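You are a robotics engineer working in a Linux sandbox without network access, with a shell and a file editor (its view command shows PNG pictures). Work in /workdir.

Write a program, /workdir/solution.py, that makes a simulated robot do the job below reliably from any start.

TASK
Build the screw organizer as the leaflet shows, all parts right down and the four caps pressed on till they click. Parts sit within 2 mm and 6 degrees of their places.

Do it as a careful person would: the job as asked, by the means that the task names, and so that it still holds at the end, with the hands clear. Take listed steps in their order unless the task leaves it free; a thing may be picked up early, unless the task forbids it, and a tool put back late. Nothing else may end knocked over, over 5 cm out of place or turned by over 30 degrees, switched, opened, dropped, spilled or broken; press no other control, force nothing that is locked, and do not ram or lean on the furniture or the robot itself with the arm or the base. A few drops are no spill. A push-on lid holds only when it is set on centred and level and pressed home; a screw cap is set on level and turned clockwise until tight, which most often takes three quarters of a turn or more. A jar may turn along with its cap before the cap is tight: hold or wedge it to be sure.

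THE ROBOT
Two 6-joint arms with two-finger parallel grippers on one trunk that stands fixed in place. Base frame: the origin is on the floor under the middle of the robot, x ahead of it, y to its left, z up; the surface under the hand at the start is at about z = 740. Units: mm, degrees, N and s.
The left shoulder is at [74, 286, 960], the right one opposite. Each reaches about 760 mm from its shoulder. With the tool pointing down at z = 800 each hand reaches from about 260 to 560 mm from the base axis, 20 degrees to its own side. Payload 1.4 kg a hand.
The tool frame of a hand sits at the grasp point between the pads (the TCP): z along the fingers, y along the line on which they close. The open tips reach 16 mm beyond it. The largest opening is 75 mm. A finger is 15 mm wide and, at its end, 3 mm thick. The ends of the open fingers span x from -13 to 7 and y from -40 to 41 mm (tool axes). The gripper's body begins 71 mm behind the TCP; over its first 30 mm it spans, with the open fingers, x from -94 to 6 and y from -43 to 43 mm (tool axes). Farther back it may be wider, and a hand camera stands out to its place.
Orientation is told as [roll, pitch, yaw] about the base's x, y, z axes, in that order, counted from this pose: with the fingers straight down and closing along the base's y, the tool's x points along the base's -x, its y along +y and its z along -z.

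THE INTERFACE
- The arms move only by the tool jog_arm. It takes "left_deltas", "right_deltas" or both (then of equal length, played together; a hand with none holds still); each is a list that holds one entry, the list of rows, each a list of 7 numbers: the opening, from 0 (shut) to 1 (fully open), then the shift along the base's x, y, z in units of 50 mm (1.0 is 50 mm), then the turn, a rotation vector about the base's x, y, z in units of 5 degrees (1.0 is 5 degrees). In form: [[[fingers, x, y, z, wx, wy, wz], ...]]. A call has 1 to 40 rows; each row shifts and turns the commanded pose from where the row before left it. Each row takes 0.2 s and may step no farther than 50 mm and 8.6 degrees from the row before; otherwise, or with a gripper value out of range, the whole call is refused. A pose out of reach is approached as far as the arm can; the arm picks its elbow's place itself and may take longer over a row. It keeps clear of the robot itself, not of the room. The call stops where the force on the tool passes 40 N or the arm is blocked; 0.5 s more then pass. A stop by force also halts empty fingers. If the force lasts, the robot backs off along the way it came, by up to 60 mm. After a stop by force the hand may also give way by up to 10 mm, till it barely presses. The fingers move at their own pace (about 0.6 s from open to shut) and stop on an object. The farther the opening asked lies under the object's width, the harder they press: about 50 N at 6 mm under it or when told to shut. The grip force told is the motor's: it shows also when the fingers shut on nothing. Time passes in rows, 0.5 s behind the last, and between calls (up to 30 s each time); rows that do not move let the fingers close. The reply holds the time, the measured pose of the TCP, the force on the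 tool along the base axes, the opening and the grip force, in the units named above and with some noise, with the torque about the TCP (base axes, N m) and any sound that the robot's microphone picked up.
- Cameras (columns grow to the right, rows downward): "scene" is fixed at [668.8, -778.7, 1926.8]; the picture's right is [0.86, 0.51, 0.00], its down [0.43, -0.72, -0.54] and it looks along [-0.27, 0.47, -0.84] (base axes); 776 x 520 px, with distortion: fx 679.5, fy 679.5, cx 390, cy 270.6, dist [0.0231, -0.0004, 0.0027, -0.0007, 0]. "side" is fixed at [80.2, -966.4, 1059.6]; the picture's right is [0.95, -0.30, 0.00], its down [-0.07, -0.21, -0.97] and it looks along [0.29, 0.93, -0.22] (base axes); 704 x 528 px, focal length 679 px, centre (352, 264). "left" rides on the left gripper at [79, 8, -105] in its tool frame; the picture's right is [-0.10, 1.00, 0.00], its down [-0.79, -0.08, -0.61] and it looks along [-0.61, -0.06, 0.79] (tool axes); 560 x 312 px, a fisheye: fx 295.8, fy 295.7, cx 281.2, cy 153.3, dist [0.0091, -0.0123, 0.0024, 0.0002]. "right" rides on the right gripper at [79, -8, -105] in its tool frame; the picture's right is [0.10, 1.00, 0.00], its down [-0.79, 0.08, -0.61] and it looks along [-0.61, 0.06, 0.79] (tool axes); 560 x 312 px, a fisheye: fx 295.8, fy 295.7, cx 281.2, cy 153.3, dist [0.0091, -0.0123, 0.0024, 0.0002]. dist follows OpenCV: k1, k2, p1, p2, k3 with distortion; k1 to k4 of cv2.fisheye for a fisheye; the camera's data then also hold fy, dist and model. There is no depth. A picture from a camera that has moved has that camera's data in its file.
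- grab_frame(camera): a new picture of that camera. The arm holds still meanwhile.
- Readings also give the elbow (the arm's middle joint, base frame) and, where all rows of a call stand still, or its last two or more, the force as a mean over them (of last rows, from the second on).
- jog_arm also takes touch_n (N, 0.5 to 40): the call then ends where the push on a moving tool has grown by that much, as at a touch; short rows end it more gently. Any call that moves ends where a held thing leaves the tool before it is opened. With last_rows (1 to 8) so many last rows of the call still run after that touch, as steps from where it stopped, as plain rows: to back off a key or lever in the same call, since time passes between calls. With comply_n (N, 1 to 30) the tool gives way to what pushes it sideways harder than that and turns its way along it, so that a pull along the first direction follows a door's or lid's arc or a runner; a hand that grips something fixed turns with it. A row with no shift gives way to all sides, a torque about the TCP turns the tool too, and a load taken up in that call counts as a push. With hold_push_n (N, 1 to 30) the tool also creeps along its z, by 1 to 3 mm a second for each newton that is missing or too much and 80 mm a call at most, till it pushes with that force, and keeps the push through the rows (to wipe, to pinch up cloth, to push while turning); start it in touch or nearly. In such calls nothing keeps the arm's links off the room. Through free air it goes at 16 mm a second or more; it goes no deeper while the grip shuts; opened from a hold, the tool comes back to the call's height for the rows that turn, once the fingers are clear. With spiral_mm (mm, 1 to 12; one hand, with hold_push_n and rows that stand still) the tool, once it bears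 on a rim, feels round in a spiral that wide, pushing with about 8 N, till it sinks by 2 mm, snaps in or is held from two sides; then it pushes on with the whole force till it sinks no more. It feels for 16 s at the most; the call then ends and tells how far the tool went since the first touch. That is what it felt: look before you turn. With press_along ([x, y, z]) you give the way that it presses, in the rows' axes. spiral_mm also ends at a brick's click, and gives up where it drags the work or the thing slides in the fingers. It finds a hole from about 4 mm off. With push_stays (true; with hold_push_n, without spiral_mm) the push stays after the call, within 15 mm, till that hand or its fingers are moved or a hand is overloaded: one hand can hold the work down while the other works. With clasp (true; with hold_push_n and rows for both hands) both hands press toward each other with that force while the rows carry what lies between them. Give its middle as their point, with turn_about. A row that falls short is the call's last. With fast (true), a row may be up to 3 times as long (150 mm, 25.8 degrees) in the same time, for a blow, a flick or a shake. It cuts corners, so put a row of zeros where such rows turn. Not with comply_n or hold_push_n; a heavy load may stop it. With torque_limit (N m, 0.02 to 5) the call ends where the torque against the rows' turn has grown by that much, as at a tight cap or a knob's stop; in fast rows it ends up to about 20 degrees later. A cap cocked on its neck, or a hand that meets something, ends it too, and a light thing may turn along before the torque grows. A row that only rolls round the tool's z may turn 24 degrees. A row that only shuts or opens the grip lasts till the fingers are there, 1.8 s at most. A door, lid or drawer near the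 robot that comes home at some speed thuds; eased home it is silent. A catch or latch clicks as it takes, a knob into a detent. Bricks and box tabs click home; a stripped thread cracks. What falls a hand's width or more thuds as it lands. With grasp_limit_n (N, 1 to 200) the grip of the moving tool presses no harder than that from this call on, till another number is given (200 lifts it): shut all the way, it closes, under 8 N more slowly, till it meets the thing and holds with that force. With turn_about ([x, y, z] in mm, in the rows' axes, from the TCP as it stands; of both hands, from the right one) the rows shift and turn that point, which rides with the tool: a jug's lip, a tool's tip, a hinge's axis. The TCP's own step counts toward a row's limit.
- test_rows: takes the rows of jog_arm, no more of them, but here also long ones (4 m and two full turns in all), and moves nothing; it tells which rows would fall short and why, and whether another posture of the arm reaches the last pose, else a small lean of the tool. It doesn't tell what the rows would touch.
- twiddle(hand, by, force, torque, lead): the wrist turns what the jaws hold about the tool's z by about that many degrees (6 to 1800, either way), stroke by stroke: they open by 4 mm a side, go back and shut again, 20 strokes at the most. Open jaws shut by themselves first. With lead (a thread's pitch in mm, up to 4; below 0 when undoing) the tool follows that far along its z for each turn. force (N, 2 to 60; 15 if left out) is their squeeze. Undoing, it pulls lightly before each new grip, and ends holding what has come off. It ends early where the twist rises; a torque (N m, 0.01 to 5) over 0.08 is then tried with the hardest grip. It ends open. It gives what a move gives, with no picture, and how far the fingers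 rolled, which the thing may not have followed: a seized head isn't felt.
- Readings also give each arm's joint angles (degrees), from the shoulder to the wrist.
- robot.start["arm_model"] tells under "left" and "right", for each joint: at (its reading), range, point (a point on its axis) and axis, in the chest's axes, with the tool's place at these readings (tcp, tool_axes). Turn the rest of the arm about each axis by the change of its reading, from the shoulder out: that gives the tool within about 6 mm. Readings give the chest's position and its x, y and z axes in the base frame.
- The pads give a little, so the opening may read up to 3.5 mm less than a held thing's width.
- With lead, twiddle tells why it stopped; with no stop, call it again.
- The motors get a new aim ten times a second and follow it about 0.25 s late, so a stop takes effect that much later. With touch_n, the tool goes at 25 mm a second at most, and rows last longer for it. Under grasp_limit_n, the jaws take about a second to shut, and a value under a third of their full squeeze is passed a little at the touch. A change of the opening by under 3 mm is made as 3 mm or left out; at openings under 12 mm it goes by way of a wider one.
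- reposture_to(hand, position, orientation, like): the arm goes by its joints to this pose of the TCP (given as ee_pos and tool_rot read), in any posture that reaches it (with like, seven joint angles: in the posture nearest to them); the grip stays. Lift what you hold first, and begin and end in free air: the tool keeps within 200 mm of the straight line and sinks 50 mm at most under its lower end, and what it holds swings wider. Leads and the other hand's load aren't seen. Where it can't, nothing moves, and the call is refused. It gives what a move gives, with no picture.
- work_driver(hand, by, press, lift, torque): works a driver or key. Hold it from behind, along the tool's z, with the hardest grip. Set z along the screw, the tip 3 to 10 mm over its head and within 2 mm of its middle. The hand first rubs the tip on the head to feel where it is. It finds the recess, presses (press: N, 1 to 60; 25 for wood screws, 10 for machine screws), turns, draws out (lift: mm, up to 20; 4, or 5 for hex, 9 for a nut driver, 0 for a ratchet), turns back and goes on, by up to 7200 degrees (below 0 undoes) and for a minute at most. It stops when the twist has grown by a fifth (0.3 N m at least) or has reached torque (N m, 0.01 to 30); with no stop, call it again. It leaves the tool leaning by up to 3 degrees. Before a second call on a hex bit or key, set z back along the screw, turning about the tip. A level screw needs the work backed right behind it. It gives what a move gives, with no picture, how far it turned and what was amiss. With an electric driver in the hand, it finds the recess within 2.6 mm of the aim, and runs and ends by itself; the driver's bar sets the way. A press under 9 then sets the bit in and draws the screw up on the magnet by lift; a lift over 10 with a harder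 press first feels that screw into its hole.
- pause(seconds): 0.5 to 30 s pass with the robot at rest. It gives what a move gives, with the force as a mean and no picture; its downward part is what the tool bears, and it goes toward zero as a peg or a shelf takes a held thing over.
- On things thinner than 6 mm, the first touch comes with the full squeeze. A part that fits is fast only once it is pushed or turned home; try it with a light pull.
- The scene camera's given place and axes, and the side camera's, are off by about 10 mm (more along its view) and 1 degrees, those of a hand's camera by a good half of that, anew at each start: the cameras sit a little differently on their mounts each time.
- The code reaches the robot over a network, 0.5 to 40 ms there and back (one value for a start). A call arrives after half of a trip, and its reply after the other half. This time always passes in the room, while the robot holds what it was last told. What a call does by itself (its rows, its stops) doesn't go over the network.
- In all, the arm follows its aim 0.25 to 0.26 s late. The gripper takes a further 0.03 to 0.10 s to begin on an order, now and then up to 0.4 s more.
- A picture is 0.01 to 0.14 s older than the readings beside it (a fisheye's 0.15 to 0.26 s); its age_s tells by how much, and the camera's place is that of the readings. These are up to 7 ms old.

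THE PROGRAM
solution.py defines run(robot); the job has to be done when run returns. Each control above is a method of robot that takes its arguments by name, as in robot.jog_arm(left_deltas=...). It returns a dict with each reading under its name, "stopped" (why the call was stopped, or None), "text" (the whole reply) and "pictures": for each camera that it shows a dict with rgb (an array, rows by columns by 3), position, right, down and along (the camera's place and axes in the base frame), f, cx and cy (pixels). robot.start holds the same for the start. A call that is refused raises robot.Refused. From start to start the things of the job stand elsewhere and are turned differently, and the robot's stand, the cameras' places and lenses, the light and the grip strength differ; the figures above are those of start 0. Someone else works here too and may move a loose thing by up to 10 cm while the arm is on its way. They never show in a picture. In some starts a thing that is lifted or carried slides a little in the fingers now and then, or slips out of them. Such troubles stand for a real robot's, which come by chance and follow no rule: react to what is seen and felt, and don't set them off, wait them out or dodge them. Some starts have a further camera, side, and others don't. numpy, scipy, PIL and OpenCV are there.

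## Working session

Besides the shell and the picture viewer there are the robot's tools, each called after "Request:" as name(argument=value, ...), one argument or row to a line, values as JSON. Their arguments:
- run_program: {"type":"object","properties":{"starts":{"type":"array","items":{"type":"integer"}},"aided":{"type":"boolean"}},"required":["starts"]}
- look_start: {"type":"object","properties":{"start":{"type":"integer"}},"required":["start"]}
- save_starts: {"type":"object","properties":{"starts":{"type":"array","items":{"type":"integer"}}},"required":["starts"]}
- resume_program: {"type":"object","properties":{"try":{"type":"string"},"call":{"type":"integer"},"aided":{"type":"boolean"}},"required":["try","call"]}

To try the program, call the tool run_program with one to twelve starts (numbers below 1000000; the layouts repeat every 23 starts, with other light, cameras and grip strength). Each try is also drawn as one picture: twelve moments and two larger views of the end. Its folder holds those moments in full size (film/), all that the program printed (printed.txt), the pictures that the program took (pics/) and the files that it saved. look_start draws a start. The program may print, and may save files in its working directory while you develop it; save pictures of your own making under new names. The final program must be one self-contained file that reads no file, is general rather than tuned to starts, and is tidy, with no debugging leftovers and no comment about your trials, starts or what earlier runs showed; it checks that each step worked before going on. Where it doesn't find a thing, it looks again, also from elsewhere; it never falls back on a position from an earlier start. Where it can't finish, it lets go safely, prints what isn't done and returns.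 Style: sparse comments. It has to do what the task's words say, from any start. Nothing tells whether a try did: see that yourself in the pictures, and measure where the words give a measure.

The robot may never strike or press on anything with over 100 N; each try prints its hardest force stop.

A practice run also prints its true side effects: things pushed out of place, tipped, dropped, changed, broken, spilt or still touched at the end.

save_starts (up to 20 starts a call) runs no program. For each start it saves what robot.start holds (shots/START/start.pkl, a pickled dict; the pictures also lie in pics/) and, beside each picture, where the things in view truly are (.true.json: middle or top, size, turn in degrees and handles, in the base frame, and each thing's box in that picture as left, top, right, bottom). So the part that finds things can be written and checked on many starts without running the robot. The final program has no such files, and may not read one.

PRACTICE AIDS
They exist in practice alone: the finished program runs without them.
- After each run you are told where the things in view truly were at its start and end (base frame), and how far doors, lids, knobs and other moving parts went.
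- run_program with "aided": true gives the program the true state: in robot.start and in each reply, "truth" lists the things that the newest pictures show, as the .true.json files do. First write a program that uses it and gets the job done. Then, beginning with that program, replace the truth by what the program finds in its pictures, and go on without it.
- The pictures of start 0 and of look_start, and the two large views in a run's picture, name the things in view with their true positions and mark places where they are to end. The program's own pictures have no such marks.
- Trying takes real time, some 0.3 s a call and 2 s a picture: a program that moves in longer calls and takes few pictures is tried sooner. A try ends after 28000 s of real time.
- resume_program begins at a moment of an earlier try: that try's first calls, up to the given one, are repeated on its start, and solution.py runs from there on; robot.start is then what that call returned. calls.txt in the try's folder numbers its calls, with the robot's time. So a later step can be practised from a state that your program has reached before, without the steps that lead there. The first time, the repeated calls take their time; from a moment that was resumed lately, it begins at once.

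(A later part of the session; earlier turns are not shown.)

```bash
cd /workdir && sed -n 1,162p src/b_models.py
```

```text
# ---------------------------------------------------------------- the gripper, in its tool frame

def finger(sign, *sections):
    """A finger with its pad at y = 0, from cross-sections (z, x from, x to, y from, y to)."""
    rings = [[(x, sign * y, z) for x in (x0, x1) for y in (y0, y1)] for z, x0, x1, y0, y1 in sections]
    return Solid(*[Piece(a + b, BLACK) for a, b in zip(rings, rings[1:])])


FULL_OPEN = 75
FINGER_SEEN = {s: finger(s, (12.7, -5.7, 7.15, -0.4, 1.85), (-14.85, -31.2, 7.95, 0.85, 6.4),
                         (-55.1, -61.7, 8.45, 2.4, 22.65), (-62, -61.7, 8.45, 2.4, 22.65)) for s in SIGNS}
FINGER = {s: finger(s, (16, -6, 6, 0, 3), (-15, -33, 8, 0, 6.5), (-40, -60, 8, 2, 17), (-53, -94, 8, 2, 22),
                    (-64, -94, 8, 2, 23)) for s in SIGNS}
PAD = np.array([p for p in grid(np.arange(-29, 7, 2), [0], np.arange(-13, 16, 2)) if FINGER[1].holds(p + 0.5 * Y)])
PALM = Solid(box((-96, 8), span(50), (-86, -64), BLACK), box((-97, -14), span(31), (-104, -86), BLACK),
             box((-75, -14), span(31), (-195, -104), BLACK), box((-14, 70), span(15), (-131, -113), BLACK),
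             Piece([(x, y, z) for x, z in ((89, -97), (69, -113), (85, -134), (105, -118)) for y in span(22)], BLACK))
LINKS = (Solid(box(span(38), span(38), (-20, 295), UNKNOWN)),
         Solid(Piece([(x, y, z) for x, z in ((-92, -10), (36, -30), (-40, 270), (36, 270)) for y in span(38)], UNKNOWN)),
         Solid(box((-95, -28), span(33), span(33), BLACK), box((-85, 34), span(36), (-105, -30), BLACK)))


def gripper(T, opening, fingers=FINGER):
    return [Body(fingers[s], T @ shift(Y, s * opening / 2)) for s in SIGNS] + [Body(PALM, T)]


def finger_points(opening):
    """Points on both fingers, for one opening or several."""
    return np.concatenate([FINGER[s].skin(6) + np.multiply.outer(s * opening / 2, Y)[..., None, :] for s in SIGNS], -2)


# ---------------------------------------------------------------- the kit

MAT_Z, BASE_Z, GROOVE_Z = 9, 27, 23
STOCK = (-87, -29, 29, 87)
CORNERS = ((-70, -100), (70, -100), (70, 100), (-70, 100))
GROOVE_X, NOTCH_Y, RACK_Y, HOLDER_Y, RACK_DEPTH = 22.5, 33.2, 310, 168, 13.8


def fixed_kit():
    def block(xs, ys, top, *cuts):
        return Body(Solid(box(xs, ys, (MAT_Z, top), PINE), *cuts))

    bodies = [Body(Solid(box(span(114.8), span(415), (0, MAT_Z), MAT))),
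              block(span(87.8), span(117.8), BASE_Z,
                    *[box(span(7.45, x), span(7.45, y), (BASE_Z - 13, BASE_Z), PINE, True) for x, y in CORNERS],
                    *[box(span(3.8, s * GROOVE_X), span(96.5), (GROOVE_Z, BASE_Z), PINE, True) for s in SIGNS]),
              block(span(103.7), span(17.8, HOLDER_Y), 22,
                    *[box(span(8.1, x), span(8.1, HOLDER_Y), (MAT_Z, 22), PINE, True) for x in STOCK]),
              block(span(103.7), span(15, -HOLDER_Y), 19,
                    *[rod(x, -HOLDER_Y, 4.5, (MAT_Z, 19), PINE, True) for x in STOCK])]
    for s in SIGNS:
        bodies += [block(span(5, s * 95), span(49.2), 16.2), block(span(39.3), span(5, s * 125), 16.2)]
        for y in (RACK_Y + s * 45, -RACK_Y + s * 54):
            bodies.append(block(span(99.8), span(6.8, y), 22.8,
                                *[box(span(4.2, x), span(6.8, y), (MAT_Z, 22.8), PINE, True) for x in STOCK]))
    return bodies


KIT = fixed_kit()


def on_base(T):
    return abs(T[0, 3]) < 90 and abs(T[1, 3]) < 120


def lowest(solid, T):
    return move(T, solid.corners)[..., 2].min(-1)


def on_table(part):
    return lowest(part.solid, part.T) < MAT_Z / 2


class Kind:
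    """A kind of part; twins are the turns that leave it looking the same.

    On its way into a site it passes rims at the given heights, where its keys must be in line with its
    mates to within play (along and across).
    """

    def __init__(self, name, solid, twins, sites, pinches, stock, mate, rims, keys, play):
        self.name, self.solid, self.twins, self.pinches, self.mate, self.rims = name, solid, twins, pinches, mate, rims
        self.material, self.press = solid.adds[0].material, 28 if name == 'cap' else 15
        self.sites = [pose(p) @ turn(Z, yaw) for p, yaw in sites]
        self.keys, self.play = np.array(keys, float), np.array(play)
        self.stock = [pose([x, y, MAT_Z - solid.low[2]]) @ turn(Z, 90) for x, y in stock]
        self.stores = self.stock or [pose([x, -HOLDER_Y, 25]) for x in STOCK] * (name == 'cap')

    def rims_at(self, site):
        return [RACK_DEPTH] if self.stock and not on_base(site) else self.rims

    def foot(self, T):
        return T @ shift(Z, self.solid.low[2])

    def slack(self, site):
        """The covariance, about its foot, of a part that rests in a site."""
        along, across = 0.6 * self.play
        swing = across / self.solid.high[0] / DEG
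        return spread((along, across, 0.2), (0.6, min(swing, 0.6), swing), site)

    def graded(self, G, widths):
        """Those of some grasps that hold: tool poses in the part's frame, widths between the pads, costs for a weak hold."""
        def overlap(k):
            faces = (move(G[k], PAD + s * (widths[k, None, None] / 2 - 0.5) * Y) for s in SIGNS)
            return 4 * np.min([self.solid.holds(face).sum(1) for face in faces], 0)

        area = np.concatenate([overlap(k) for k in batches(np.arange(len(G)), 200)])
        ok = (area >= 30) & (move(inv(G), self.solid.corners)[..., 2].min(1) > -52)
        G, widths, area = G[ok], widths[ok], area[ok]
        return G, widths, 25 / area + (33 / area) ** 4 + (norm(G[:, :2, 3]) / 70) ** 2 + 2 * (widths > 60)

    def grasps(self):
        rows = [(axis, way, anchor - back * way, np.full(3, width)) for axis, width, anchors, backs, step in self.pinches
                for way in move(turn(axis, np.arange(0, 360, step)), np.roll(axis, 1)[None])[:, 0]
                for anchor in anchors for back in backs]
        axes, ways, places, widths = np.array(rows, float).transpose(1, 0, 2)
        return self.graded(frame(axes, ways, places), widths[:, 0])


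def panel(name, material, length, height, notches, sites, stock, mate, rims, play, key=None):
    a, h = length / 2, height / 2
    solid = Solid(box(span(a), span(3), span(h), material),
                  *[box(span(3.85, x), span(3), zs, material, True) for x, zs in notches])
    along = np.linspace(10 - a, a - 10, int(length / 12))
    rim = np.vstack([grid(along, [0], (8 - h, h - 8)), grid((8 - a, a - 8), [0], (-8, 8))])
    twins = turn(Z, (0, 180)) if notches else products(turn(Z, (0, 180)), turn(X, (0, 180)))
    pinches = [(Y, 6, rim, (0, 6), 7.5)] + [(s * Z, height, grid(along[1::2], [0], [0]), (13.7, 16), 7.5) for s in SIGNS]
    return Kind(name, solid, twins, sites, pinches, stock, mate, rims, grid(span(key or a), [0], [-h]), play)


POST = Kind('corner post',
            Solid(box(span(12), span(12), (-23, 35), WALNUT), box(span(7), span(7), (-35, -23), WALNUT),
                  box((6, 12), span(3.5), (-23, 35), WALNUT, True), box(span(3.5), (6, 12), (-23, 35), WALNUT, True),
                  rod(0, 0, 4, (23, 35), WALNUT, True)),
            turn(Z, [0]), [((x, y, BASE_Z + 23), 90 * k) for k, (x, y) in enumerate(CORNERS)],
            [(axis, 24, grid([0], [0], heights), backs, 7.5) for axis in (X, Y, -X, -Y)
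             for heights, backs in (((29, 20, 8, -4, -15), (0, 7)), ((32, -19), (12,)))]
            + [(s * Z, 70, [np.zeros(3)], (6, 10, 14), 2.5) for s in SIGNS], [], None, [12],
            grid(span(7), span(7), [-35]), (0.5, 0.5))
LONG_DIVIDER = panel('long divider', CHERRY, 191, 56, [(s * NOTCH_Y, (1.5, 28)) for s in SIGNS],
                     [((s * GROOVE_X, 0, GROOVE_Z + 28), 90) for s in SIGNS], [(x, -RACK_Y) for x in STOCK[2:]],
                     None, [4], (1, 0.8))
CROSS_DIVIDER = panel('cross divider', CHERRY, 131, 52, [(s * GROOVE_X, (-26, 1)) for s in SIGNS],
                      [((0, s * NOTCH_Y, BASE_Z + 26), 0) for s in SIGNS], [(x, -RACK_Y) for x in STOCK[:2]],
                      LONG_DIVIDER, [52, 25.5], (0.85, 0.85), GROOVE_X)
LONG_WALL = panel('long wall', PINE, 187, 57, [], [((s * 70, 0, BASE_Z + 28.5), 90) for s in SIGNS],
                  [(x, RACK_Y) for x in STOCK[2:]], POST, [58, 58], (2, 0.5))
SHORT_WALL = panel('short wall', PINE, 127, 57, [], [((0, s * 100, BASE_Z + 28.5), 0) for s in SIGNS],
                   [(x, RACK_Y) for x in STOCK[:2]], POST, [58, 58], (2, 0.5))
CAP = Kind('cap', Solid(rod(0, 0, (14.9, 14.9, 10, 3), (-6, 5, 6.7, 8), WALNUT),
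                        rod(0, 0, (2.6, 3.8, 3.8), (-14, -12.6, -6), PINE)),
           turn(Z, np.arange(0, 360, 15)), [((x, y, BASE_Z + 58 + 6), 0) for x, y in CORNERS],
           [(s * Y, 30, [np.zeros(3)], (5, 8, 11, 14), 7.5) for s in SIGNS], [], POST, [8], [(0, 0, -14)], (0.7, 0.7))
CAP_TIPPED = 34
WALLS = (LONG_WALL, SHORT_WALL)
ORDER = (POST, LONG_DIVIDER, CROSS_DIVIDER, *WALLS, CAP)
```

```bash
cd /workdir && sed -n 1,283p src/h_plan.py; cat t90.py
```

```text
# ---------------------------------------------------------------- choosing grasps

NEVER = 1000.0
SPREAD, TIP, HOLDER_OPENING = 16, 16, 52
HANDOVER_COST, EARLY, RACK_LEAN = 7, 42, 8
FAR_X, HAUL, STRIDE, SLID_LIMIT = 520, 38, 30, 43

Hold = collections.namedtuple('Hold', 'arm G width')
Start = collections.namedtuple('Start', 'arm G widths cost poses onward')


def opened(width, lean=0):
    return np.minimum(width + SPREAD + 1.6 * abs(lean), FULL_OPEN)


def leaned(kind, T, degrees):
    """A part's pose as the pads may set it askew: a standing panel leans over its lower edge, a lying post swings round."""
    if kind is POST:
        return nudge(T, np.r_[0, 0, 0, degrees * DEG * Z])
    foot = shift(Z, kind.solid.low[2] * np.sign(T[2, 2]))
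    return T @ foot @ turn(X, degrees) @ inv(foot)


def hand_costs(arm, tools, widths, openings, room, lift):
    """What it costs an arm to come to each tool pose from above, to shut on a width and to leave by a lift.

    Where that can't be done, the cost is NEVER and the more the farther it is from possible.
    """
    cost = np.full(len(tools), 2 * NEVER)
    i = np.flatnonzero((abs(tools[:, 2, 1]) < 0.42) & (tools[:, 2, 2] < 0.05) & (tools[:, 2, 3] > 5))
    if not len(i):
        return cost
    q, raised = arm.model.rough(tools[i]), arm.model.rough(shift(Z, lift) @ tools[i], LEAST_BEND)
    free = np.minimum(arm.chain.room(q), arm.chain.room(raised))
    usable = np.flatnonzero((free > 2) & (abs(q - raised).max(1) < 60 * DEG))
    for k in batches(usable, 150):
        T = tools[i[k]]
        fingers, hand, limbs = arm.points(q[k], openings[i[k]])
        fingers = np.concatenate([fingers, move(T, finger_points(widths[i[k]]))], 1)
        tight, loose = room.above(fingers, 2), room.above(fingers, 5)
        body = np.min([room.above(hand, 5), room.above(limbs, 18) - 10, room.ahead(hand)], 0)
        drawn_in = norm(arm.model.tool(raised[k])[:, :3, 3] - lift * Z - T[:, :3, 3])
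        stretch = (np.maximum(45 - (q[k, 2] - KINK) / DEG, 0) / 13) ** 2 + 0.3 * np.maximum(drawn_in - 2, 0)
        price = (8 / free[k] + stretch + 1.5 * np.exp(-np.maximum(tight, 0) / 2) + 0.6 * np.exp(-np.maximum(loose, 0) / 3)
                 + 2 * np.exp(-np.maximum(body, 0) / 5) + np.exp(-np.maximum(room.above(hand, 18), 0) / 10)
                 + 0.8 * (1 + T[:, 2, 2]) + 12 * T[:, 2, 1] ** 2)
        lack = np.maximum(0.5 - tight, 3 - body)
        cost[i[k]] = np.where(lack < 0, price, NEVER + lack)
    return cost


class Reach:
    """What each grasp costs one arm with the part at T, or in whichever stance suits that grasp best.

    A stance is a height and a lean, for parts that the arm does not get to otherwise.
    """

    def __init__(self, arm, kind, T, room, top, stances, G, widths):
        costs, poses, least, widths = [], [], 2 * NEVER, np.tile(widths, len(kind.twins))
        for height, lean in stances:
            extra = 0.5 * abs(lean) + 2.5 * max(abs(lean) - RACK_LEAN, 0) * (kind is not POST) + 3 * (height > 0)
            poses.append(leaned(kind, shift(Z, height) @ T, lean) @ kind.twins)
            costs.append(np.full((len(kind.twins), len(G)), 2 * NEVER))
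            if extra < least - 0.5:
                costs[-1].flat = extra + hand_costs(arm, products(poses[-1], G), widths, opened(widths, lean), room, top - height)
                least = min(least, costs[-1].min() + 1)
        best = np.concatenate(costs).argmin(0)
        self.cost, self.poses = np.concatenate(costs).min(0), np.concatenate(poses)[best]
        self.stances, self.twins = np.array(stances)[best // len(kind.twins)], kind.twins[best % len(kind.twins)]


def leans(height, *degrees):
    return [(height, s * d) for d in degrees for s in SIGNS[not d:]]


def hand_points(width, step):
    """Points on a hand whose fingers are anywhere between holding a width and letting it go."""
    return np.vstack([FINGER[s].skin(step) + s * w / 2 * Y for s in SIGNS for w in (width, opened(width))]
                     + [PALM.skin(3 * step)])


def room_for_both(A, a_widths, B, b_widths):
    """Millimetres between two hands that hold one part by the grasps A and B, as either comes and goes."""
    gaps, offsets = np.full(len(A), 12.0), inv(A) @ B
    for a, b in set(zip(a_widths, b_widths)):
        tree, i = cKDTree(hand_points(a, 2.5)), np.flatnonzero((a_widths == a) & (b_widths == b))
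        for step, own, other in [(16, 0, 0), (5, 0, 0)] + [(7, *pair) for d in (12, 28) for pair in ((0, d), (d, 0))]:
            i, points = i[gaps[i] > 2], hand_points(b, step)
            for k in batches(i, 100):
                moved = move(shift(Z, own) @ offsets[k] @ shift(Z, -other), points)
                gaps[k] = np.minimum(gaps[k], tree.query(moved, distance_upper_bound=12)[0].min(1))
    return gaps


class Planner:
    """Which part goes to which site, by which hands and grasps."""

    def __init__(self, scene, mover):
        self.scene, self.mover = scene, mover

    @staticmethod
    def pick(arm, part, room, *grasps):
        stances = leans(0, 0)
        if part.kind.stock and abs(part.T[2, 2]) > 0.8:
            stances += leans(0, 2, 4, 6, RACK_LEAN, 11, 14)
        elif part.kind is POST and abs(part.T[2, 2]) < 0.3:
            stances += leans(0, 8, 16, 24, 32, 40)
        return Reach(arm, part.kind, part.T, room, 20, stances, *(grasps or part.kind.grasps[:2]))

    def picks(self, part, room):
        return {arm: self.pick(arm, part, room) for arm in self.scene.arms}

    def enrich(self, part):
        """Breeds new grasps from the best of the usual ones, for a part that those hardly get to."""
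        kind, room = part.kind, self.mover.room(part)
        if kind.stock and abs(part.T[2, 2]) > 0.95 or cheapest(self.picks(part, room)) < 2.5:
            return
        for arm in self.scene.arms:
            G, widths, weak = kind.grasps
            cost = self.pick(arm, part, room, G, widths).cost + weak
            for step in (8, 6, 5, 4, 3, 2, 1.5, 1):
                k = np.argsort(cost)[:30]
                if cost[k[0]] > 1.5 * NEVER:
                    break
                noise = RANDOM.normal(size=(16 * len(k), 3)) * np.repeat([0] + [step] * 15, len(k))[:, None]
                k = np.tile(k, 16)
                G, widths, weak = brood = kind.graded(G[k] @ pose(noise * [1, 0, 1], noise * Y * DEG), widths[k])
                cost = self.pick(arm, part, room, G, widths).cost + weak
                k = RANDOM.permutation(np.flatnonzero(cost < min(cost.min() + 2, NEVER)))[:20]
                kind.grasps = [np.concatenate([old, new[k]]) for old, new in zip(kind.grasps, brood)]

    @staticmethod
    def place(arm, kind, site, room, *grasps):
        stances = leans(0, 0, 2, 4)[:3 if kind is LONG_DIVIDER else 5 if kind.stock else 1]
        if kind in WALLS and on_base(site):
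            stances += leans(EARLY, 0, 3, 5, 7, 9)
        return Reach(arm, kind, site, room, kind.rims_at(site)[0] + 8, stances, *(grasps or kind.grasps[:2]))

    def places(self, kind, site, room):
        return {arm: self.place(arm, kind, site, room) for arm in self.scene.arms}

    @staticmethod
    def _estimate(kind, picks, places):
        weak = kind.grasps[2]
        direct = min((picks[arm].cost + places[arm].cost + weak).min() for arm in picks)
        relayed = min((picks[a].cost + weak).min() + (places[b].cost + weak).min() + HANDOVER_COST * (1 + (a is b))
                      for a in picks for b in places)
        return min(direct, relayed, 100.0)

    def jobs(self, kind, parts, sites):
        """Pairs of part and site, the one to do first at the front."""
        now, bare = [self.picks(part, self.mover.room(part)) for part in parts], self.mover.room(*parts)
        later = [picks if cheapest(picks) < 6 else self.picks(part, bare) for part, picks in zip(parts, now)]
        places = [self.places(kind, site, bare) for site in sites]
        cost, waiting = (np.array([[self._estimate(kind, a, b) for b in places] for a in picks]) for picks in (later, now))
        cost, blocked, guessed = cost + 0.2 * RANDOM.random(cost.shape), waiting - cost, cost > HANDOVER_COST
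        while True:
            pairs = list(zip(*linear_sum_assignment(cost)))
            unsure = [pair for pair in pairs if guessed[pair]]
            if not unsure or cost.size == 1:
                break
            for i, j in unsure:
                cost[i, j], guessed[i, j] = min(self._best_way(kind, starts_of(kind, later[i], places[j]), places[j])[0], 100), False
        pairs.sort(key=lambda p: blocked[p] + 3 * parts[p[0]].fails - 15 * on_base(parts[p[0]].T) - np.sign(sites[p[1]][0, 3]))
        note('costs', kind.name, cost.round(1).tolist(), np.array(pairs).tolist())
        return [(parts[i], sites[j]) for i, j in pairs]

    def holds(self, part, site):
        """The holds by which a part gets to a site, one after the other, with its pose for the first."""
        kind, room = part.kind, self.mover.room(part)
        places = self.places(kind, site, room)
        if part.held:
            arm, = (arm for arm in self.scene.arms if arm.part is part)
            grasp = inv(squared(arm.grip, arm.planned))[None], np.array([arm.width])
            starts = [Start(arm, *grasp, np.zeros(1), part.T[None],
                            self.place(arm, kind, site, room, *grasp).cost - 5 + 8 * arm.misses)]
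        else:
            starts = starts_of(kind, self.picks(part, room), places, 0.5 * part.fails)
        cost, holds, T = self._best_way(kind, starts, places)
        if cost > NEVER / 2:
            raise Trouble(f'no grasp takes the {kind.name} to its place')
        note('holds', kind.name, '%.1f' % cost, [(h.arm.hand, h.G[:3, 3].round().tolist(), h.G[:3, 2].round(2).tolist()) for h in holds])
        return holds, T

    def _best_way(self, kind, starts, places):
        options = []
        for start in starts:
            k = np.argmin(start.cost + start.onward)
            options.append((start.cost[k] + start.onward[k], [Hold(start.arm, start.G[k], start.widths[k])], start.poses[k]))
        for count, start in itertools.product((2, 3, 4), starts):
            arms = ([start.arm, start.arm.other] * 2)[:count]
            least = start.cost.min() + (places[arms[-1]].cost + kind.grasps[2]).min() + HANDOVER_COST * (count - 1)
            if least < min(min(option[0] for option in options), NEVER / 2):
                options += self._relay(kind, arms, start, places[arms[-1]].cost)
        return min(options, key=lambda option: option[0])

    def _relay(self, kind, arms, start, end_costs, n=2500):
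        """A chain of holds by the given arms, grown from random grasps one hand-over at a time."""
        def draw(costs):
            odds = np.exp(-(costs - costs.min()) / 1.5)
            return RANDOM.choice(len(costs), n, p=odds / odds.sum())

        G, widths, weak = kind.grasps
        chain, cost, poses = [(start.G, start.widths)], start.cost, start.poses
        for prices in [weak] * (len(arms) - 2) + [weak + end_costs]:
            i, k = draw(cost), draw(prices)
            chain, poses = [(grasps[i], sizes[i]) for grasps, sizes in chain], poses[i]
            chain.append((kind.twins[RANDOM.integers(len(kind.twins), size=n)] @ G[k], widths[k]))
            gaps = room_for_both(*chain[-2], *chain[-1])
            cost = cost[i] + prices[k] + HANDOVER_COST + np.where(gaps > 3, 8 / gaps.clip(1), NEVER)
        for i in np.argsort(cost)[:40]:
            holds = [Hold(arm, grasps[i], sizes[i]) for arm, (grasps, sizes) in zip(arms, chain)]
            if cost[i] < NEVER and all(self.meetings(kind, *pair, 1) for pair in zip(holds, holds[1:])):
                return [(cost[i], holds, poses[i])]
        return []

    def meetings(self, kind, giver, taker, count, n=4000):
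        """Poses in the air in which one hand can pass a part to the other, the best first."""
        spots = move(inv(self.scene.kit), RANDOM.uniform((300, -130, 870), (500, 130, 1080), (n, 3)))
        T = pose(spots, Rotation.from_quat(RANDOM.normal(size=(n, 4))).as_rotvec())
        ends = [(hold, back) for back in (0, BACK_OFF) for hold in (giver, taker)]
        for hold, back in ends:
            T = T[hold.arm.chain.room(hold.arm.model.rough(T @ hold.G @ shift(Z, -back))) > 5]
            if not len(T):
                return []
        q = [hold.arm.model.rough(T @ hold.G @ shift(Z, -back)) for hold, back in ends]
        free = np.min([hold.arm.chain.room(angles) for (hold, _), angles in zip(ends, q)], 0)
        cost = 15 / free + T[:, 2, 3] / 150 + sum((T @ hold.G @ hold.arm.model.mount())[:, 2, 2] for hold in (giver, taker))
        found, room = [], self.mover.room()
        for k in np.argsort(cost)[:40]:
            clouds = [hold.arm.points(angles[k], opened(hold.width)) for (hold, _), angles in zip(ends, q)]
            points = np.vstack([np.vstack(cloud) for cloud in clouds] + [move(T[k], kind.solid.skin(8))])
            if (room.above(points, 18) > 20 and room.ahead(np.vstack([c[1] for c in clouds])) > 5
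                    and min(distance(clouds[a][2][None], np.vstack(clouds[1 - a]))[0] for a in (0, 1)) > LIMBS_APART
                    and distance(clouds[0][1][None], clouds[1][1])[0] > 20):
                found.append(T[k])
                if len(found) == count:
                    break
        return found

    def poke(self, part, spot, depth):
        """An arm and a tool pose that set the shut fingertips on a spot on top of a part, which may sink by a depth."""
        ways = unit(grid(*[np.linspace(-0.9, 0.9, 13)] * 2, [-1]))
        tools = products(frame(Y, ways, spot - (TIP - 1) * ways), turn(Z, np.arange(0, 360, 30)))
        across = abs(tools[:, :3, 1] @ part.T[:3, 1]) * bool(part.kind.stock)
        options, shut = [], np.zeros(len(tools))
        for arm in self.scene.arms:
            cost = hand_costs(arm, shift(Z, -depth) @ tools, shut, shut, self.mover.room(part), depth + 20)
            cost += 2 * across + 6 * (1 + tools[:, 2, 2])
            options.append((cost.min(), arm, tools[cost.argmin()]))
        cost, arm, tool = min(options, key=lambda option: option[0])
        if cost > NEVER / 2:
            raise Trouble(f'no finger gets to the top of the {part.kind.name}')
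        return arm, tool

    def resting_place(self, arm, n=1500):
        """A tool pose that sets the part in the hand onto a free, low spot."""
        part, room, widths = arm.part, self.mover.room(), np.full(n, arm.width)
        T = turn(Z, RANDOM.uniform(0, 360, n)) @ levelled(part.T, 90)
        T[:, :2, 3] = RANDOM.uniform((-180, -400), (150, 400), (n, 2))
        T[:, 2, 3] -= room.above(move(T, part.solid.skin(8)), 18)
        tools = T @ inv(arm.grip)
        return tools[np.argmin(hand_costs(arm, tools, widths, opened(widths), room, 20) + T[:, 2, 3] / 2)]

    def stray_cap(self, hauling):
        """A cap that lies in the way of hauling the kit, or is within easy reach now, but not once the organizer stands."""
        built = KIT + [Body(kind.solid, site) for kind in ORDER for site in kind.sites]
        for cap in self.scene.loose:
            if cap.kind is CAP and cap.fails < 3 and apart(cap.T, np.array(CAP.stores))[0].min() > 8:
                later = cheapest(self.picks(cap, self.mover.room_of(built)))
                in_the_way = hauling and on_table(cap) and -140 - HAUL < move(self.scene.slid, cap.T[:3, 3])[0] < 0
                if (later > 6 or in_the_way) and cheapest(self.picks(cap, self.mover.room(cap))) < (20 if in_the_way else min(later - 2, 20)):
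                    return cap

    def free_store(self, part):
        """The hole or rack slot that is best to put a part in for later."""
        kind, room, skin = part.kind, self.mover.room(part), part.solid.skin(4)
        upper = skin[skin[:, 2] > kind.solid.low[2] + kind.rims_at(kind.stores[0])[0] - 0.1]
        return min(kind.stores, key=lambda store: cheapest(self.places(kind, store, room))
                   - NEVER * min(room.above(move(store, upper), 2) + 1, 0))

from t38 import *
for s in (7,10,20,22):
    sc=world(s); mv=Mover(sc); pl=Planner(sc,mv)
    for p,site in zip([p for p in sc.parts if p.kind is POST],POST.sites): p.T=p.site=site; p.home=True
    print(s,kitc(s),[p.T[:2,3].round().tolist() for p in sc.parts if p.kind is CAP])
    for side in SIGNS: pl.haul_grip(side)
    caps=[p for p in sc.parts if p.kind is CAP]
    for p,site in zip(caps,CAP.stores): p.T=site
    pl.haul_grip(-1)
    for kind in ORDER:
        for p,site in zip([p for p in sc.parts if p.kind is kind],kind.sites): p.T=p.site=site; p.home=True
    for a in sc.arms: a.model.slide(shift(X,-45))
    for side in SIGNS: pl.haul_grip(side)
```

```bash
cd /workdir && cat edit.py; cat src/k_handle.py | sed -n 1,143p; cat src/m_insert.py
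```

```text
def sub(name,old,new,count=1):
    p='/workdir/src/'+name+'.py'; s=open(p).read()
    assert s.count(old)>=1,(name,old[:70],'missing'); assert count!=1 or s.count(old)==1,(name,old[:70],s.count(old))
    open(p,'w').write(s.replace(old,new))
def between(name,a,b,new):
    p='/workdir/src/'+name+'.py'; s=open(p).read()
    assert s.count(a)==1,(name,a,s.count(a)); i=s.index(a); j=s.index(b,i+len(a)) if b else len(s)
    open(p,'w').write(s[:i]+new+s[j:])


# ---------------------------------------------------------------- taking, passing and letting go

GIVE = 4


def upward(tool):
    """The most upward way in the plane of the pads."""
    return unit(Z - tool[:3, 1] * tool[2, 1])


def squared(grip, planned):
    """A part's pose in the tool frame as the pads allow it: slid and turned between them, but not leaning."""
    return nudge(np.eye(4), gap(grip @ inv(planned), np.eye(4)) * [1, 0, 1, 0, 1, 0]) @ planned


def refit(solid, T, pivot, cov, views, others, tries=1):
    """Fits a part whose doubt is told about a pivot pose, with a wider doubt if the first fit is poor."""
    local, best = inv(pivot) @ T, None
    near = min(norm(T[:3, 3] - view.eye) / view.f[0] for view in views)
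    for scale in 9 ** np.arange(tries):
        mm = np.sqrt(scale * (np.diag(cov)[:3].max() + np.diag(cov)[3:].max() * solid.radius ** 2))
        fit = fit_bodies(lambda U: [Body(solid, U @ local)], pivot, cov * scale, views, others, *stages_for(0.7 * mm / near))
        fit.T = fit.T @ local
        if best is None or fit.score > best.score + 0.05 * best.count:
            best = fit
        if best.quality > 0.6:
            break
    return best


class Handler:
    """Picks parts up, passes them from hand to hand and lets them go."""

    def __init__(self, scene, mover):
        self.scene, self.mover = scene, mover

    def sight(self, arm, part, mm, degrees):
        """Refines a resting part's pose by the hand's own camera."""
        views, lean = self.scene.shoot(arm), 0.6 if levelled(part.T, 5) is not None else degrees
        fit = refit(part.solid, part.T, part.T, spread((mm, mm, 0.5), (lean, lean, degrees)), views, self.scene.bodies(part), 2)
        note('  sight', gap(fit.T, part.T) / np.repeat([1, DEG], 3), 'q %.2f n %d' % (fit.quality, fit.count))
        if fit.quality > 0.45:
            part.T = fit.T
        elif fit.count > 20:
            part.certain = False
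            raise Trouble(f'the {part.kind.name} is not where it was')

    def regrip(self, arm, views, mm, degrees):
        """Refines how the part lies between the pads; it may also have swung round between them."""
        part, others = arm.part, self.scene.bodies(arm.part)
        T, cov = arm.tool @ squared(arm.grip, arm.planned), spread((mm, 0.4, mm), (0.5, degrees, 0.5), arm.tool)
        fit = refit(part.solid, T, arm.tool, cov, views, others, 3)
        for angle in (-15, 15, -30, 30) * bool(fit.quality < 0.55):
            swung = refit(part.solid, nudge(T, np.r_[0, 0, 0, arm.tool[:3, 1] * angle * DEG]), arm.tool, 4 * cov, views, others, 2)
            fit = swung if swung.score > fit.score + 10 + 0.1 * fit.count else fit
        note('  regrip', gap(inv(arm.tool) @ fit.T, arm.grip) / np.repeat([1, DEG], 3), 'q %.2f n %d' % (fit.quality, fit.count), 'grip', gap(inv(arm.tool) @ fit.T, arm.planned) / np.repeat([1, DEG], 3))
        if fit.quality > 0.4 and fit.count > 22:
            arm.grip, part.T = inv(arm.tool) @ fit.T, fit.T

    def close(self, hold, part, seen):
        """Shuts the fingers on a part seen at a pose; the pads square it up."""
        arm, planned = hold.arm, inv(hold.G)
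        grip = squared(inv(arm.tool) @ seen, planned)
        arm.set_fingers(0)
        note('  closed', arm.opening, hold.width, gap(grip, planned) / np.repeat([1, DEG], 3))
        if not hold.width - GIVE < arm.opening < hold.width + 2:
            arm.set_fingers(opened(hold.width))
            part.certain = False
            raise Trouble(f'the fingers did not close on the {part.kind.name}')
        arm.part, arm.grip, arm.width, arm.planned, arm.misses, part.held = part, grip, hold.width, planned, 0, True
        arm.take(arm.read)

    def pick(self, hold, part, T):
        """Takes a part by a grasp told for its pose T, which may be a twin of its own or lean a little."""
        arm, before = hold.arm, part.T
        local, up = inv(part.T) @ T, upward(T @ hold.G)
        arm.asked = opened(hold.width, apart(local, part.kind.twins)[1].min())
        above = inv(part.T) @ self.mover.come(arm, T @ hold.G, up, 30)
        self.sight(arm, part, 2, 3)
        if norm(move(part.T, part.solid.corners) - move(before, part.solid.corners)).max() > 9:
            raise Trouble(f'the {part.kind.name} has shifted')
        part.certain = False
        if apart(arm.tool, part.T @ above)[0] > 4:
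            arm.line(part.T @ above)
        arm.reach(shift(up, 10) @ part.T @ local @ hold.G, within=3)
        self.sight(arm, part, 0.7, 1.5)
        arm.reach(part.T @ local @ hold.G, 25)
        self.close(hold, part, part.T @ local)
        self.draw_out(arm, up)
        self.regrip(arm, self.scene.shoot(arm), 1, 2)

    def draw_out(self, arm, up):
        """Lifts a part off its place, with a light pull if it sticks."""
        start, goal = arm.tool, self.mover.clear(arm, arm.tool, up, 20)
        for pull in (5, 9, None):
            if arm.line(goal, 60) or gap(arm.tool, start)[:3] @ up > 16:
                return
            note('  STICKS', gap(arm.tool, start)[:3], arm.force)
            if pull:
                arm.press(pull * up, arm.tool[:3, 3])
        self.open(arm)
        raise Trouble('a part does not come off its place')

    def hand_over(self, giver, taker, meetings):
        a, b, part = giver.arm, taker.arm, giver.arm.part
        b.asked = opened(taker.width)
        self.mover.park(b)
        for T in meetings:
            if self.mover.try_go(a, a.model.solve(T @ giver.G)):
                self.mover.approach(b, part.T @ taker.G @ shift(Z, -BACK_OFF))
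                break
        else:
            raise Trouble('no way to a place where the hands can meet')
        fingers = gripper(inv(a.grip), a.opening, FINGER_SEEN)[:2]
        off = np.eye(4)
        for back, mm, degrees in ((18, 2.5, 1.5), (0, 0.8, 0.7)):
            view, = self.scene.shoot(b)
            view.blockers = b.bodies()
            seen = off @ part.T
            fit = refit(part.solid, seen, seen, spread(mm, degrees), [view], [Body(f.solid, seen @ f.T) for f in fingers], 2)
            note('  meet', gap(fit.T, seen) / np.repeat([1, DEG], 3), 'q %.2f n %d' % (fit.quality, fit.count))
            if fit.quality > 0.4:
                off = fit.T @ inv(part.T)
            b.reach(off @ part.T @ taker.G @ shift(Z, -back), 30)
        self.close(taker, part, off @ part.T)
        self.open(a)
        part.held = True
        a.line(a.tool @ shift(Z, -BACK_OFF))
        self.regrip(b, self.scene.shoot(b), 1, 2)

    def open(self, arm):
        arm.rest()
        arm.part.held, arm.part.certain, arm.part = False, False, None
        arm.set_fingers(opened(arm.width))

    def put_down(self, arm, tool):
        self.mover.come(arm, tool, Z)
        arm.line(tool, 25, False)
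        self.open(arm)
        self.mover.leave(arm, Z)



# ---------------------------------------------------------------- setting a part in

HOVER, DIP, WALL_SLOPE, WALL_OUT = 4, 5, 11, 1.8


class Insertion:
    """Sets the part that an arm holds into a site, watched by its own camera and the other hand's."""

    def __init__(self, handler, planner, arm, site):
        self.handler, self.scene, self.mover, self.arm, self.site = handler, handler.scene, handler.mover, arm, site
        self.part, self.kind = arm.part, arm.part.kind
        reach = planner.place(arm, self.kind, site, self.mover.room(), inv(squared(arm.grip, arm.planned))[None], np.array([arm.width]))
        arm.grip, arm.planned = arm.grip @ inv(reach.twins[0]), arm.planned @ inv(reach.twins[0])
        arm.take(arm.read)
        self.release, self.lean = reach.stances[0]
        keys = move(site, self.kind.keys)
        self.mates = [p for key in keys for p in self.scene.parts
                      if p.kind is self.kind.mate and p.site is not None and norm(p.site[:2, 3] - key[:2]) < 40]
        self.near = self.mates or [p for p in self.scene.parts if p.kind is self.kind is LONG_DIVIDER and p.home and on_base(site)]
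        self.rims, self.sloped = self.kind.rims_at(site), self.kind in WALLS and on_base(site)
        self.first = norm(move(self.scene.kit, keys) - arm.chain.root).argmin()
        self.cameras, self.grip, self.entered = [arm], arm.grip, np.zeros(len(keys), bool)

    def goal(self, height):
        """The part's pose at a height over the site, in line with its mates.

        Those that it has entered it draws upright; a wall draws them outward, to pass the dividers' ends.
        """
        T = shift(Z, height) @ self.site
        if self.mates:
            keys, limit = move(T, self.kind.keys), np.where(self.entered, self.kind.mate.play.max(), 4)[:, None]
            off = np.array([move(mate.T @ inv(mate.site), key) for mate, key in zip(self.mates, keys)]) - keys
            outward = WALL_OUT * unit(self.site[:3, 3] * [1, 1, 0]) * (self.sloped and height > EARLY)
            wanted = keys + np.clip(off, -limit, limit) + np.outer(self.entered, outward)
            swing = np.cross(unit(keys[-1] - keys[0]), unit(wanted[-1] - wanted[0]))
            T = nudge(T, np.r_[(wanted - keys).mean(0) * [1, 1, 0], swing * Z])
        return leaned(self.kind, T, self.lean)

    def crossing(self, rim):
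        """The pose at a rim and which keys pass it. A wall goes in by one corner and leans on that post for room."""
        T, keys = self.goal(self.rims[rim]), self.kind.keys
        if not self.sloped:
            return T, np.ones(len(keys), bool)
        k, side = (self.first + rim) % 2, np.sign(keys[self.first, 0])
        slope = turn(Y, side * WALL_SLOPE / norm(keys[1] - keys[0]) / DEG)
        return T @ shift(X, side * (-2, 1)[rim]) @ pose(keys[k]) @ slope @ pose(-keys[k]), np.arange(2) == k

    def tool_for(self, T):
        return T @ inv(self.arm.grip)

    def drift(self):
        """How the keys move for a radian of the shoulder."""
        arm = self.arm
        return slopes(lambda q: move(arm.model.tool(q) @ arm.grip, self.kind.keys).mean(1), arm.q)[:, 1]

    def hover(self, rim, aside):
        """The tool pose from which the shoulder alone dips the keys through a rim, and the errors against it."""
        arm, keys, way = self.arm, self.kind.keys, self.drift()
        T, passing = self.crossing(rim)
        q = arm.model.solve(self.tool_for(pose(self.site[:3, :2] @ aside) @ T))
        tool = arm.model.tool(q + SHOULDER_JOINT * HOVER / way[2])
        allowed = 0.5 * self.kind.play * np.where(passing, 1, 2.5)[:, None]

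        def errors(tools):
            off = move(tools @ arm.grip, keys) - move(tool @ arm.grip, keys)
            level = (off - off[..., 2:] * way / way[2]) @ self.site[:3, :2] / allowed
            return np.concatenate([level.reshape(off.shape[:-2] + (-1,)), off[..., 2] / 2,
                                   gap(tools, tool)[..., 3:] / (1.5 * DEG)], -1)

        return tool, errors

    def offset(self, rim):
        """Where the keys that pass a rim are against it, in the site's axes."""
        T, passing = self.crossing(rim)
        return (move(self.part.T, self.kind.keys) - move(T, self.kind.keys))[passing].mean(0) @ self.site[:3, :3]

    def height(self):
        return (self.kind.foot(self.part.T) - self.kind.foot(self.site))[2, 3]

    def bundle(self, views):
        arm, mates = self.arm, self.near
        tool = views[0].T @ inv(arm.model.mount())
        self.part.T = tool @ arm.grip
        return Bundle([self.part] + mates, [tool[:3, 3]] + [m.kind.foot(m.site)[:3, 3] for m in mates],
                      [tool @ squared(arm.grip, arm.planned)] + [m.site for m in mates],
                      [spread((0.8, 0.6, 0.8), (0.8, 1, 0.8), tool)] + [m.kind.slack(m.site) for m in mates],
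                      views, self.scene.bodies(self.part, *mates))

    def doubt(self, views, rim):
        """How loosely some views would fix the keys against their places, measured by the play."""
        bundle, total = self.bundle(views), []
        cov = bundle.foresee()
        for k, key in enumerate(move(self.part.T, self.kind.keys)):
            K = bundle.change(0, key) - (bundle.change(1 + k, key) if self.mates else 0)
            K = self.site[:3, :3].T @ K[:3] / np.r_[self.kind.play, 1][:, None]
            total.append(np.trace(K @ cov @ K.T))
        return np.sqrt(np.average(total, weights=0.15 + self.crossing(rim)[1]))

    def post_watcher(self, rim):
        """Brings the other hand's camera to where it adds most to what the own one sees."""
        arm, other, (T, passing) = self.arm, self.arm.other, self.crossing(rim)
        keys = move(T, self.kind.keys)[passing]
        spot, nearest = keys.mean(0), 140 + norm(keys - keys.mean(0)).max()
        poses = [shift(Z, HOVER) @ T] + [self.goal(h) for h in (self.release or -self.kind.press, self.release, self.rims[0] + 40)]
        q = np.vstack([arm.model.rough(self.tool_for(np.array(poses)), LEAST_BEND), arm.q])

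        def aim(hand, camera, bodies):
            L = lever(spot, camera[:3, 3])
            hand.lens.T, hand.lens.cov = camera, L @ spread(0.15, 0.1) @ L.T
            hand.lens.blockers = bodies
            return hand.lens

        def cost(q, cameras):
            to = cameras[:, :3, 3] - spot
            return norm(to) / 130 + (unit(to) @ unit(own.eye - spot)) ** 2 + 1.5 * RANDOM.random(len(q))

        own, other.asked = aim(arm, arm.model.tool(q[0]) @ arm.model.mount(), arm.bodies(q[0])), 0
        busy = self.mover.cloud(arm, q)
        bands = [(3, 25), (25, 60)] if self.kind is CAP else [(12, 40), (40, 75)]
        postures, cameras = map(np.concatenate, zip(*(
            self.mover.vantages(other, spot, (nearest, 420), band, cost, 20, busy) for band in bands)))
        doubts = np.array([self.doubt([own, aim(other, camera, arm.bodies(q[0]) + other.bodies(posture))], rim)
                           for posture, camera in zip(postures, cameras)])
        note('  watcher', np.sort(doubts)[::10], len(doubts), 'own', self.doubt([own], rim).round(2))
        arm.take(arm.read)
        if any(self.mover.try_go(other, postures[k]) for k in np.argsort(doubts)[:6]):
            self.cameras = [arm, other]
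        elif len(self.cameras) == 1:
            self.cameras = [arm, *self.scene.mounts]

    def measure(self, afresh=False):
        """Finds the part in the hand and its mates in new pictures; afresh, it may have slid."""
        arm, views = self.arm, self.scene.shoot(*self.cameras)
        if not any(view.placed and view.fisheye for view in views):
            raise Trouble('the kit is not where it was')
        for again, share in ((afresh, 0.45), (True, 0.33)):
            if again:
                self.handler.regrip(arm, views, 1.5, 2.5)
            found, sought = self.bundle(views).fit()
            note('   bundle', found / (sought + 5), gap(inv(arm.tool) @ self.part.T @ inv(arm.planned), np.eye(4)) / np.repeat([1, DEG], 3),
                 *[gap(m.T, m.site) / np.repeat([1, DEG], 3) for m in self.near])
            if found[0] > share * (sought[0] + 5):
                arm.grip = inv(arm.tool) @ self.part.T
                break
        else:
            arm.take(arm.read)
            self.give_up('is not seen in the hand')
        if (found < 0.35 * sought - 10).any():
            self.give_up('has a neighbour out of place')
        if norm(move(arm.grip, self.kind.keys) - move(self.grip, self.kind.keys)).max() > 12:
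            raise Trouble(f'the {self.kind.name} has slid in the hand')

    def line_up(self, rim, aside):
        for look in range(6):
            tool, errors = self.hover(rim, aside)
            note('  lineup', errors(self.arm.tool))
            if look and abs(errors(self.arm.tool)).max() < 0.9 + 0.35 * look:
                return
            far = apart(tool, self.arm.tool)[0] > 4
            if far:
                self.arm.line(tool, 25)
            if not self.arm.trim(errors, 2 if far else 5) and not far:
                return
            self.measure()
        if abs(errors(self.arm.tool)).max() > 7:
            self.give_up('is held up')

    def pass_rim(self, rim):
        """Dips the keys through a rim. Each miss tells where the gap is not, and so where to try next."""
        arm, play = self.arm, self.kind.play
        gaps, odds, aside = RANDOM.standard_t(3, (400, 2)) * 0.4, np.ones(400), np.zeros(2)
        for attempt in range(6):
            self.line_up(rim, aside)
            for deeper in (0, 3):
                arm.dip(-(self.offset(rim)[2] + DIP + deeper) / self.drift()[2], False)
                felt = -self.offset(rim)[2]
                self.measure()
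                note(' DIP', self.kind.name, rim, attempt, 'felt %.1f seen %.1f' % (felt, -self.offset(rim)[2]), self.offset(rim), aside)
                if self.offset(rim)[2] < (-1.4 if self.sloped and rim and deeper else -2.2):
                    self.entered |= self.crossing(rim)[1]
                    return
            odds *= np.where((abs(gaps - self.offset(rim)[:2]) < 0.8 * play).all(1), 0.3, 1)
            likely = (abs(gaps[:, None] - gaps) < 0.6 * play).all(2) @ odds
            aside = gaps[likely.argmax()]
            arm.dip((HOVER - self.offset(rim)[2]) / self.drift()[2], True)
            if attempt == 2:
                self.post_watcher(rim)
                self.measure(True)
        self.give_up('does not go in')

    def give_up(self, reason):
        self.arm.misses += 1
        for part in self.near:
            part.home = False
        raise Trouble(f'the {self.kind.name} {reason}')

    def lower(self, height):
        self.arm.line(self.tool_for(self.goal(height)), 25, False)

    def seat(self):
        """Lowers the part and presses it home, unless the hand has no room to go that far."""
        arm = self.arm
        if self.sloped:
            for _ in range(3):
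                aside = gap(self.goal(self.height()), self.part.T) * [1, 1, 0, 0, 0, 1]
                arm.line(self.tool_for(nudge(shift(Z, 0.5) @ self.part.T, aside)), 25, False)
                self.lower(EARLY)
                self.measure()
                note(' LOWER seen %.1f' % self.height())
                if self.height() < EARLY + 4:
                    break
            else:
                self.give_up('jams between the posts')
        if self.release:
            return
        self.lower(-1.5)
        if self.kind is CAP and self.mates:
            self.handler.bear_down(arm, self.part.T[:3, 3], (6, 13, 19, 24, 28))
            return
        for force in (4, 9, 15):
            if self.height() > 3:
                self.lower(-1.5)
            arm.press(-force * Z, arm.tool[:3, 3])
            felt, f = self.height(), arm.force
            self.measure()
            note(' PRESS', force, 'felt %.1f seen %.1f' % (felt, self.height()), f, False)
            if self.height() < 0.8:
                break
        arm.rest(3)
        if self.height() > 8:
            self.give_up('jams on its way down')

    def run(self):
        arm, part = self.arm, self.part
        part.clicks_before = self.scene.clicks
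        self.mover.come(arm, self.tool_for(self.crossing(0)[0]), Z, 12)
        for rim in range(len(self.rims)):
            if not rim or self.sloped:
                self.post_watcher(rim)
                self.measure(True)
            self.pass_rim(rim)
        with contextlib.suppress(Stopped):
            self.seat()
        part.site = self.site
        self.handler.open(arm)
        self.mover.leave(arm, upward(arm.tool))
        return self.scene.shoot(*self.cameras)
```

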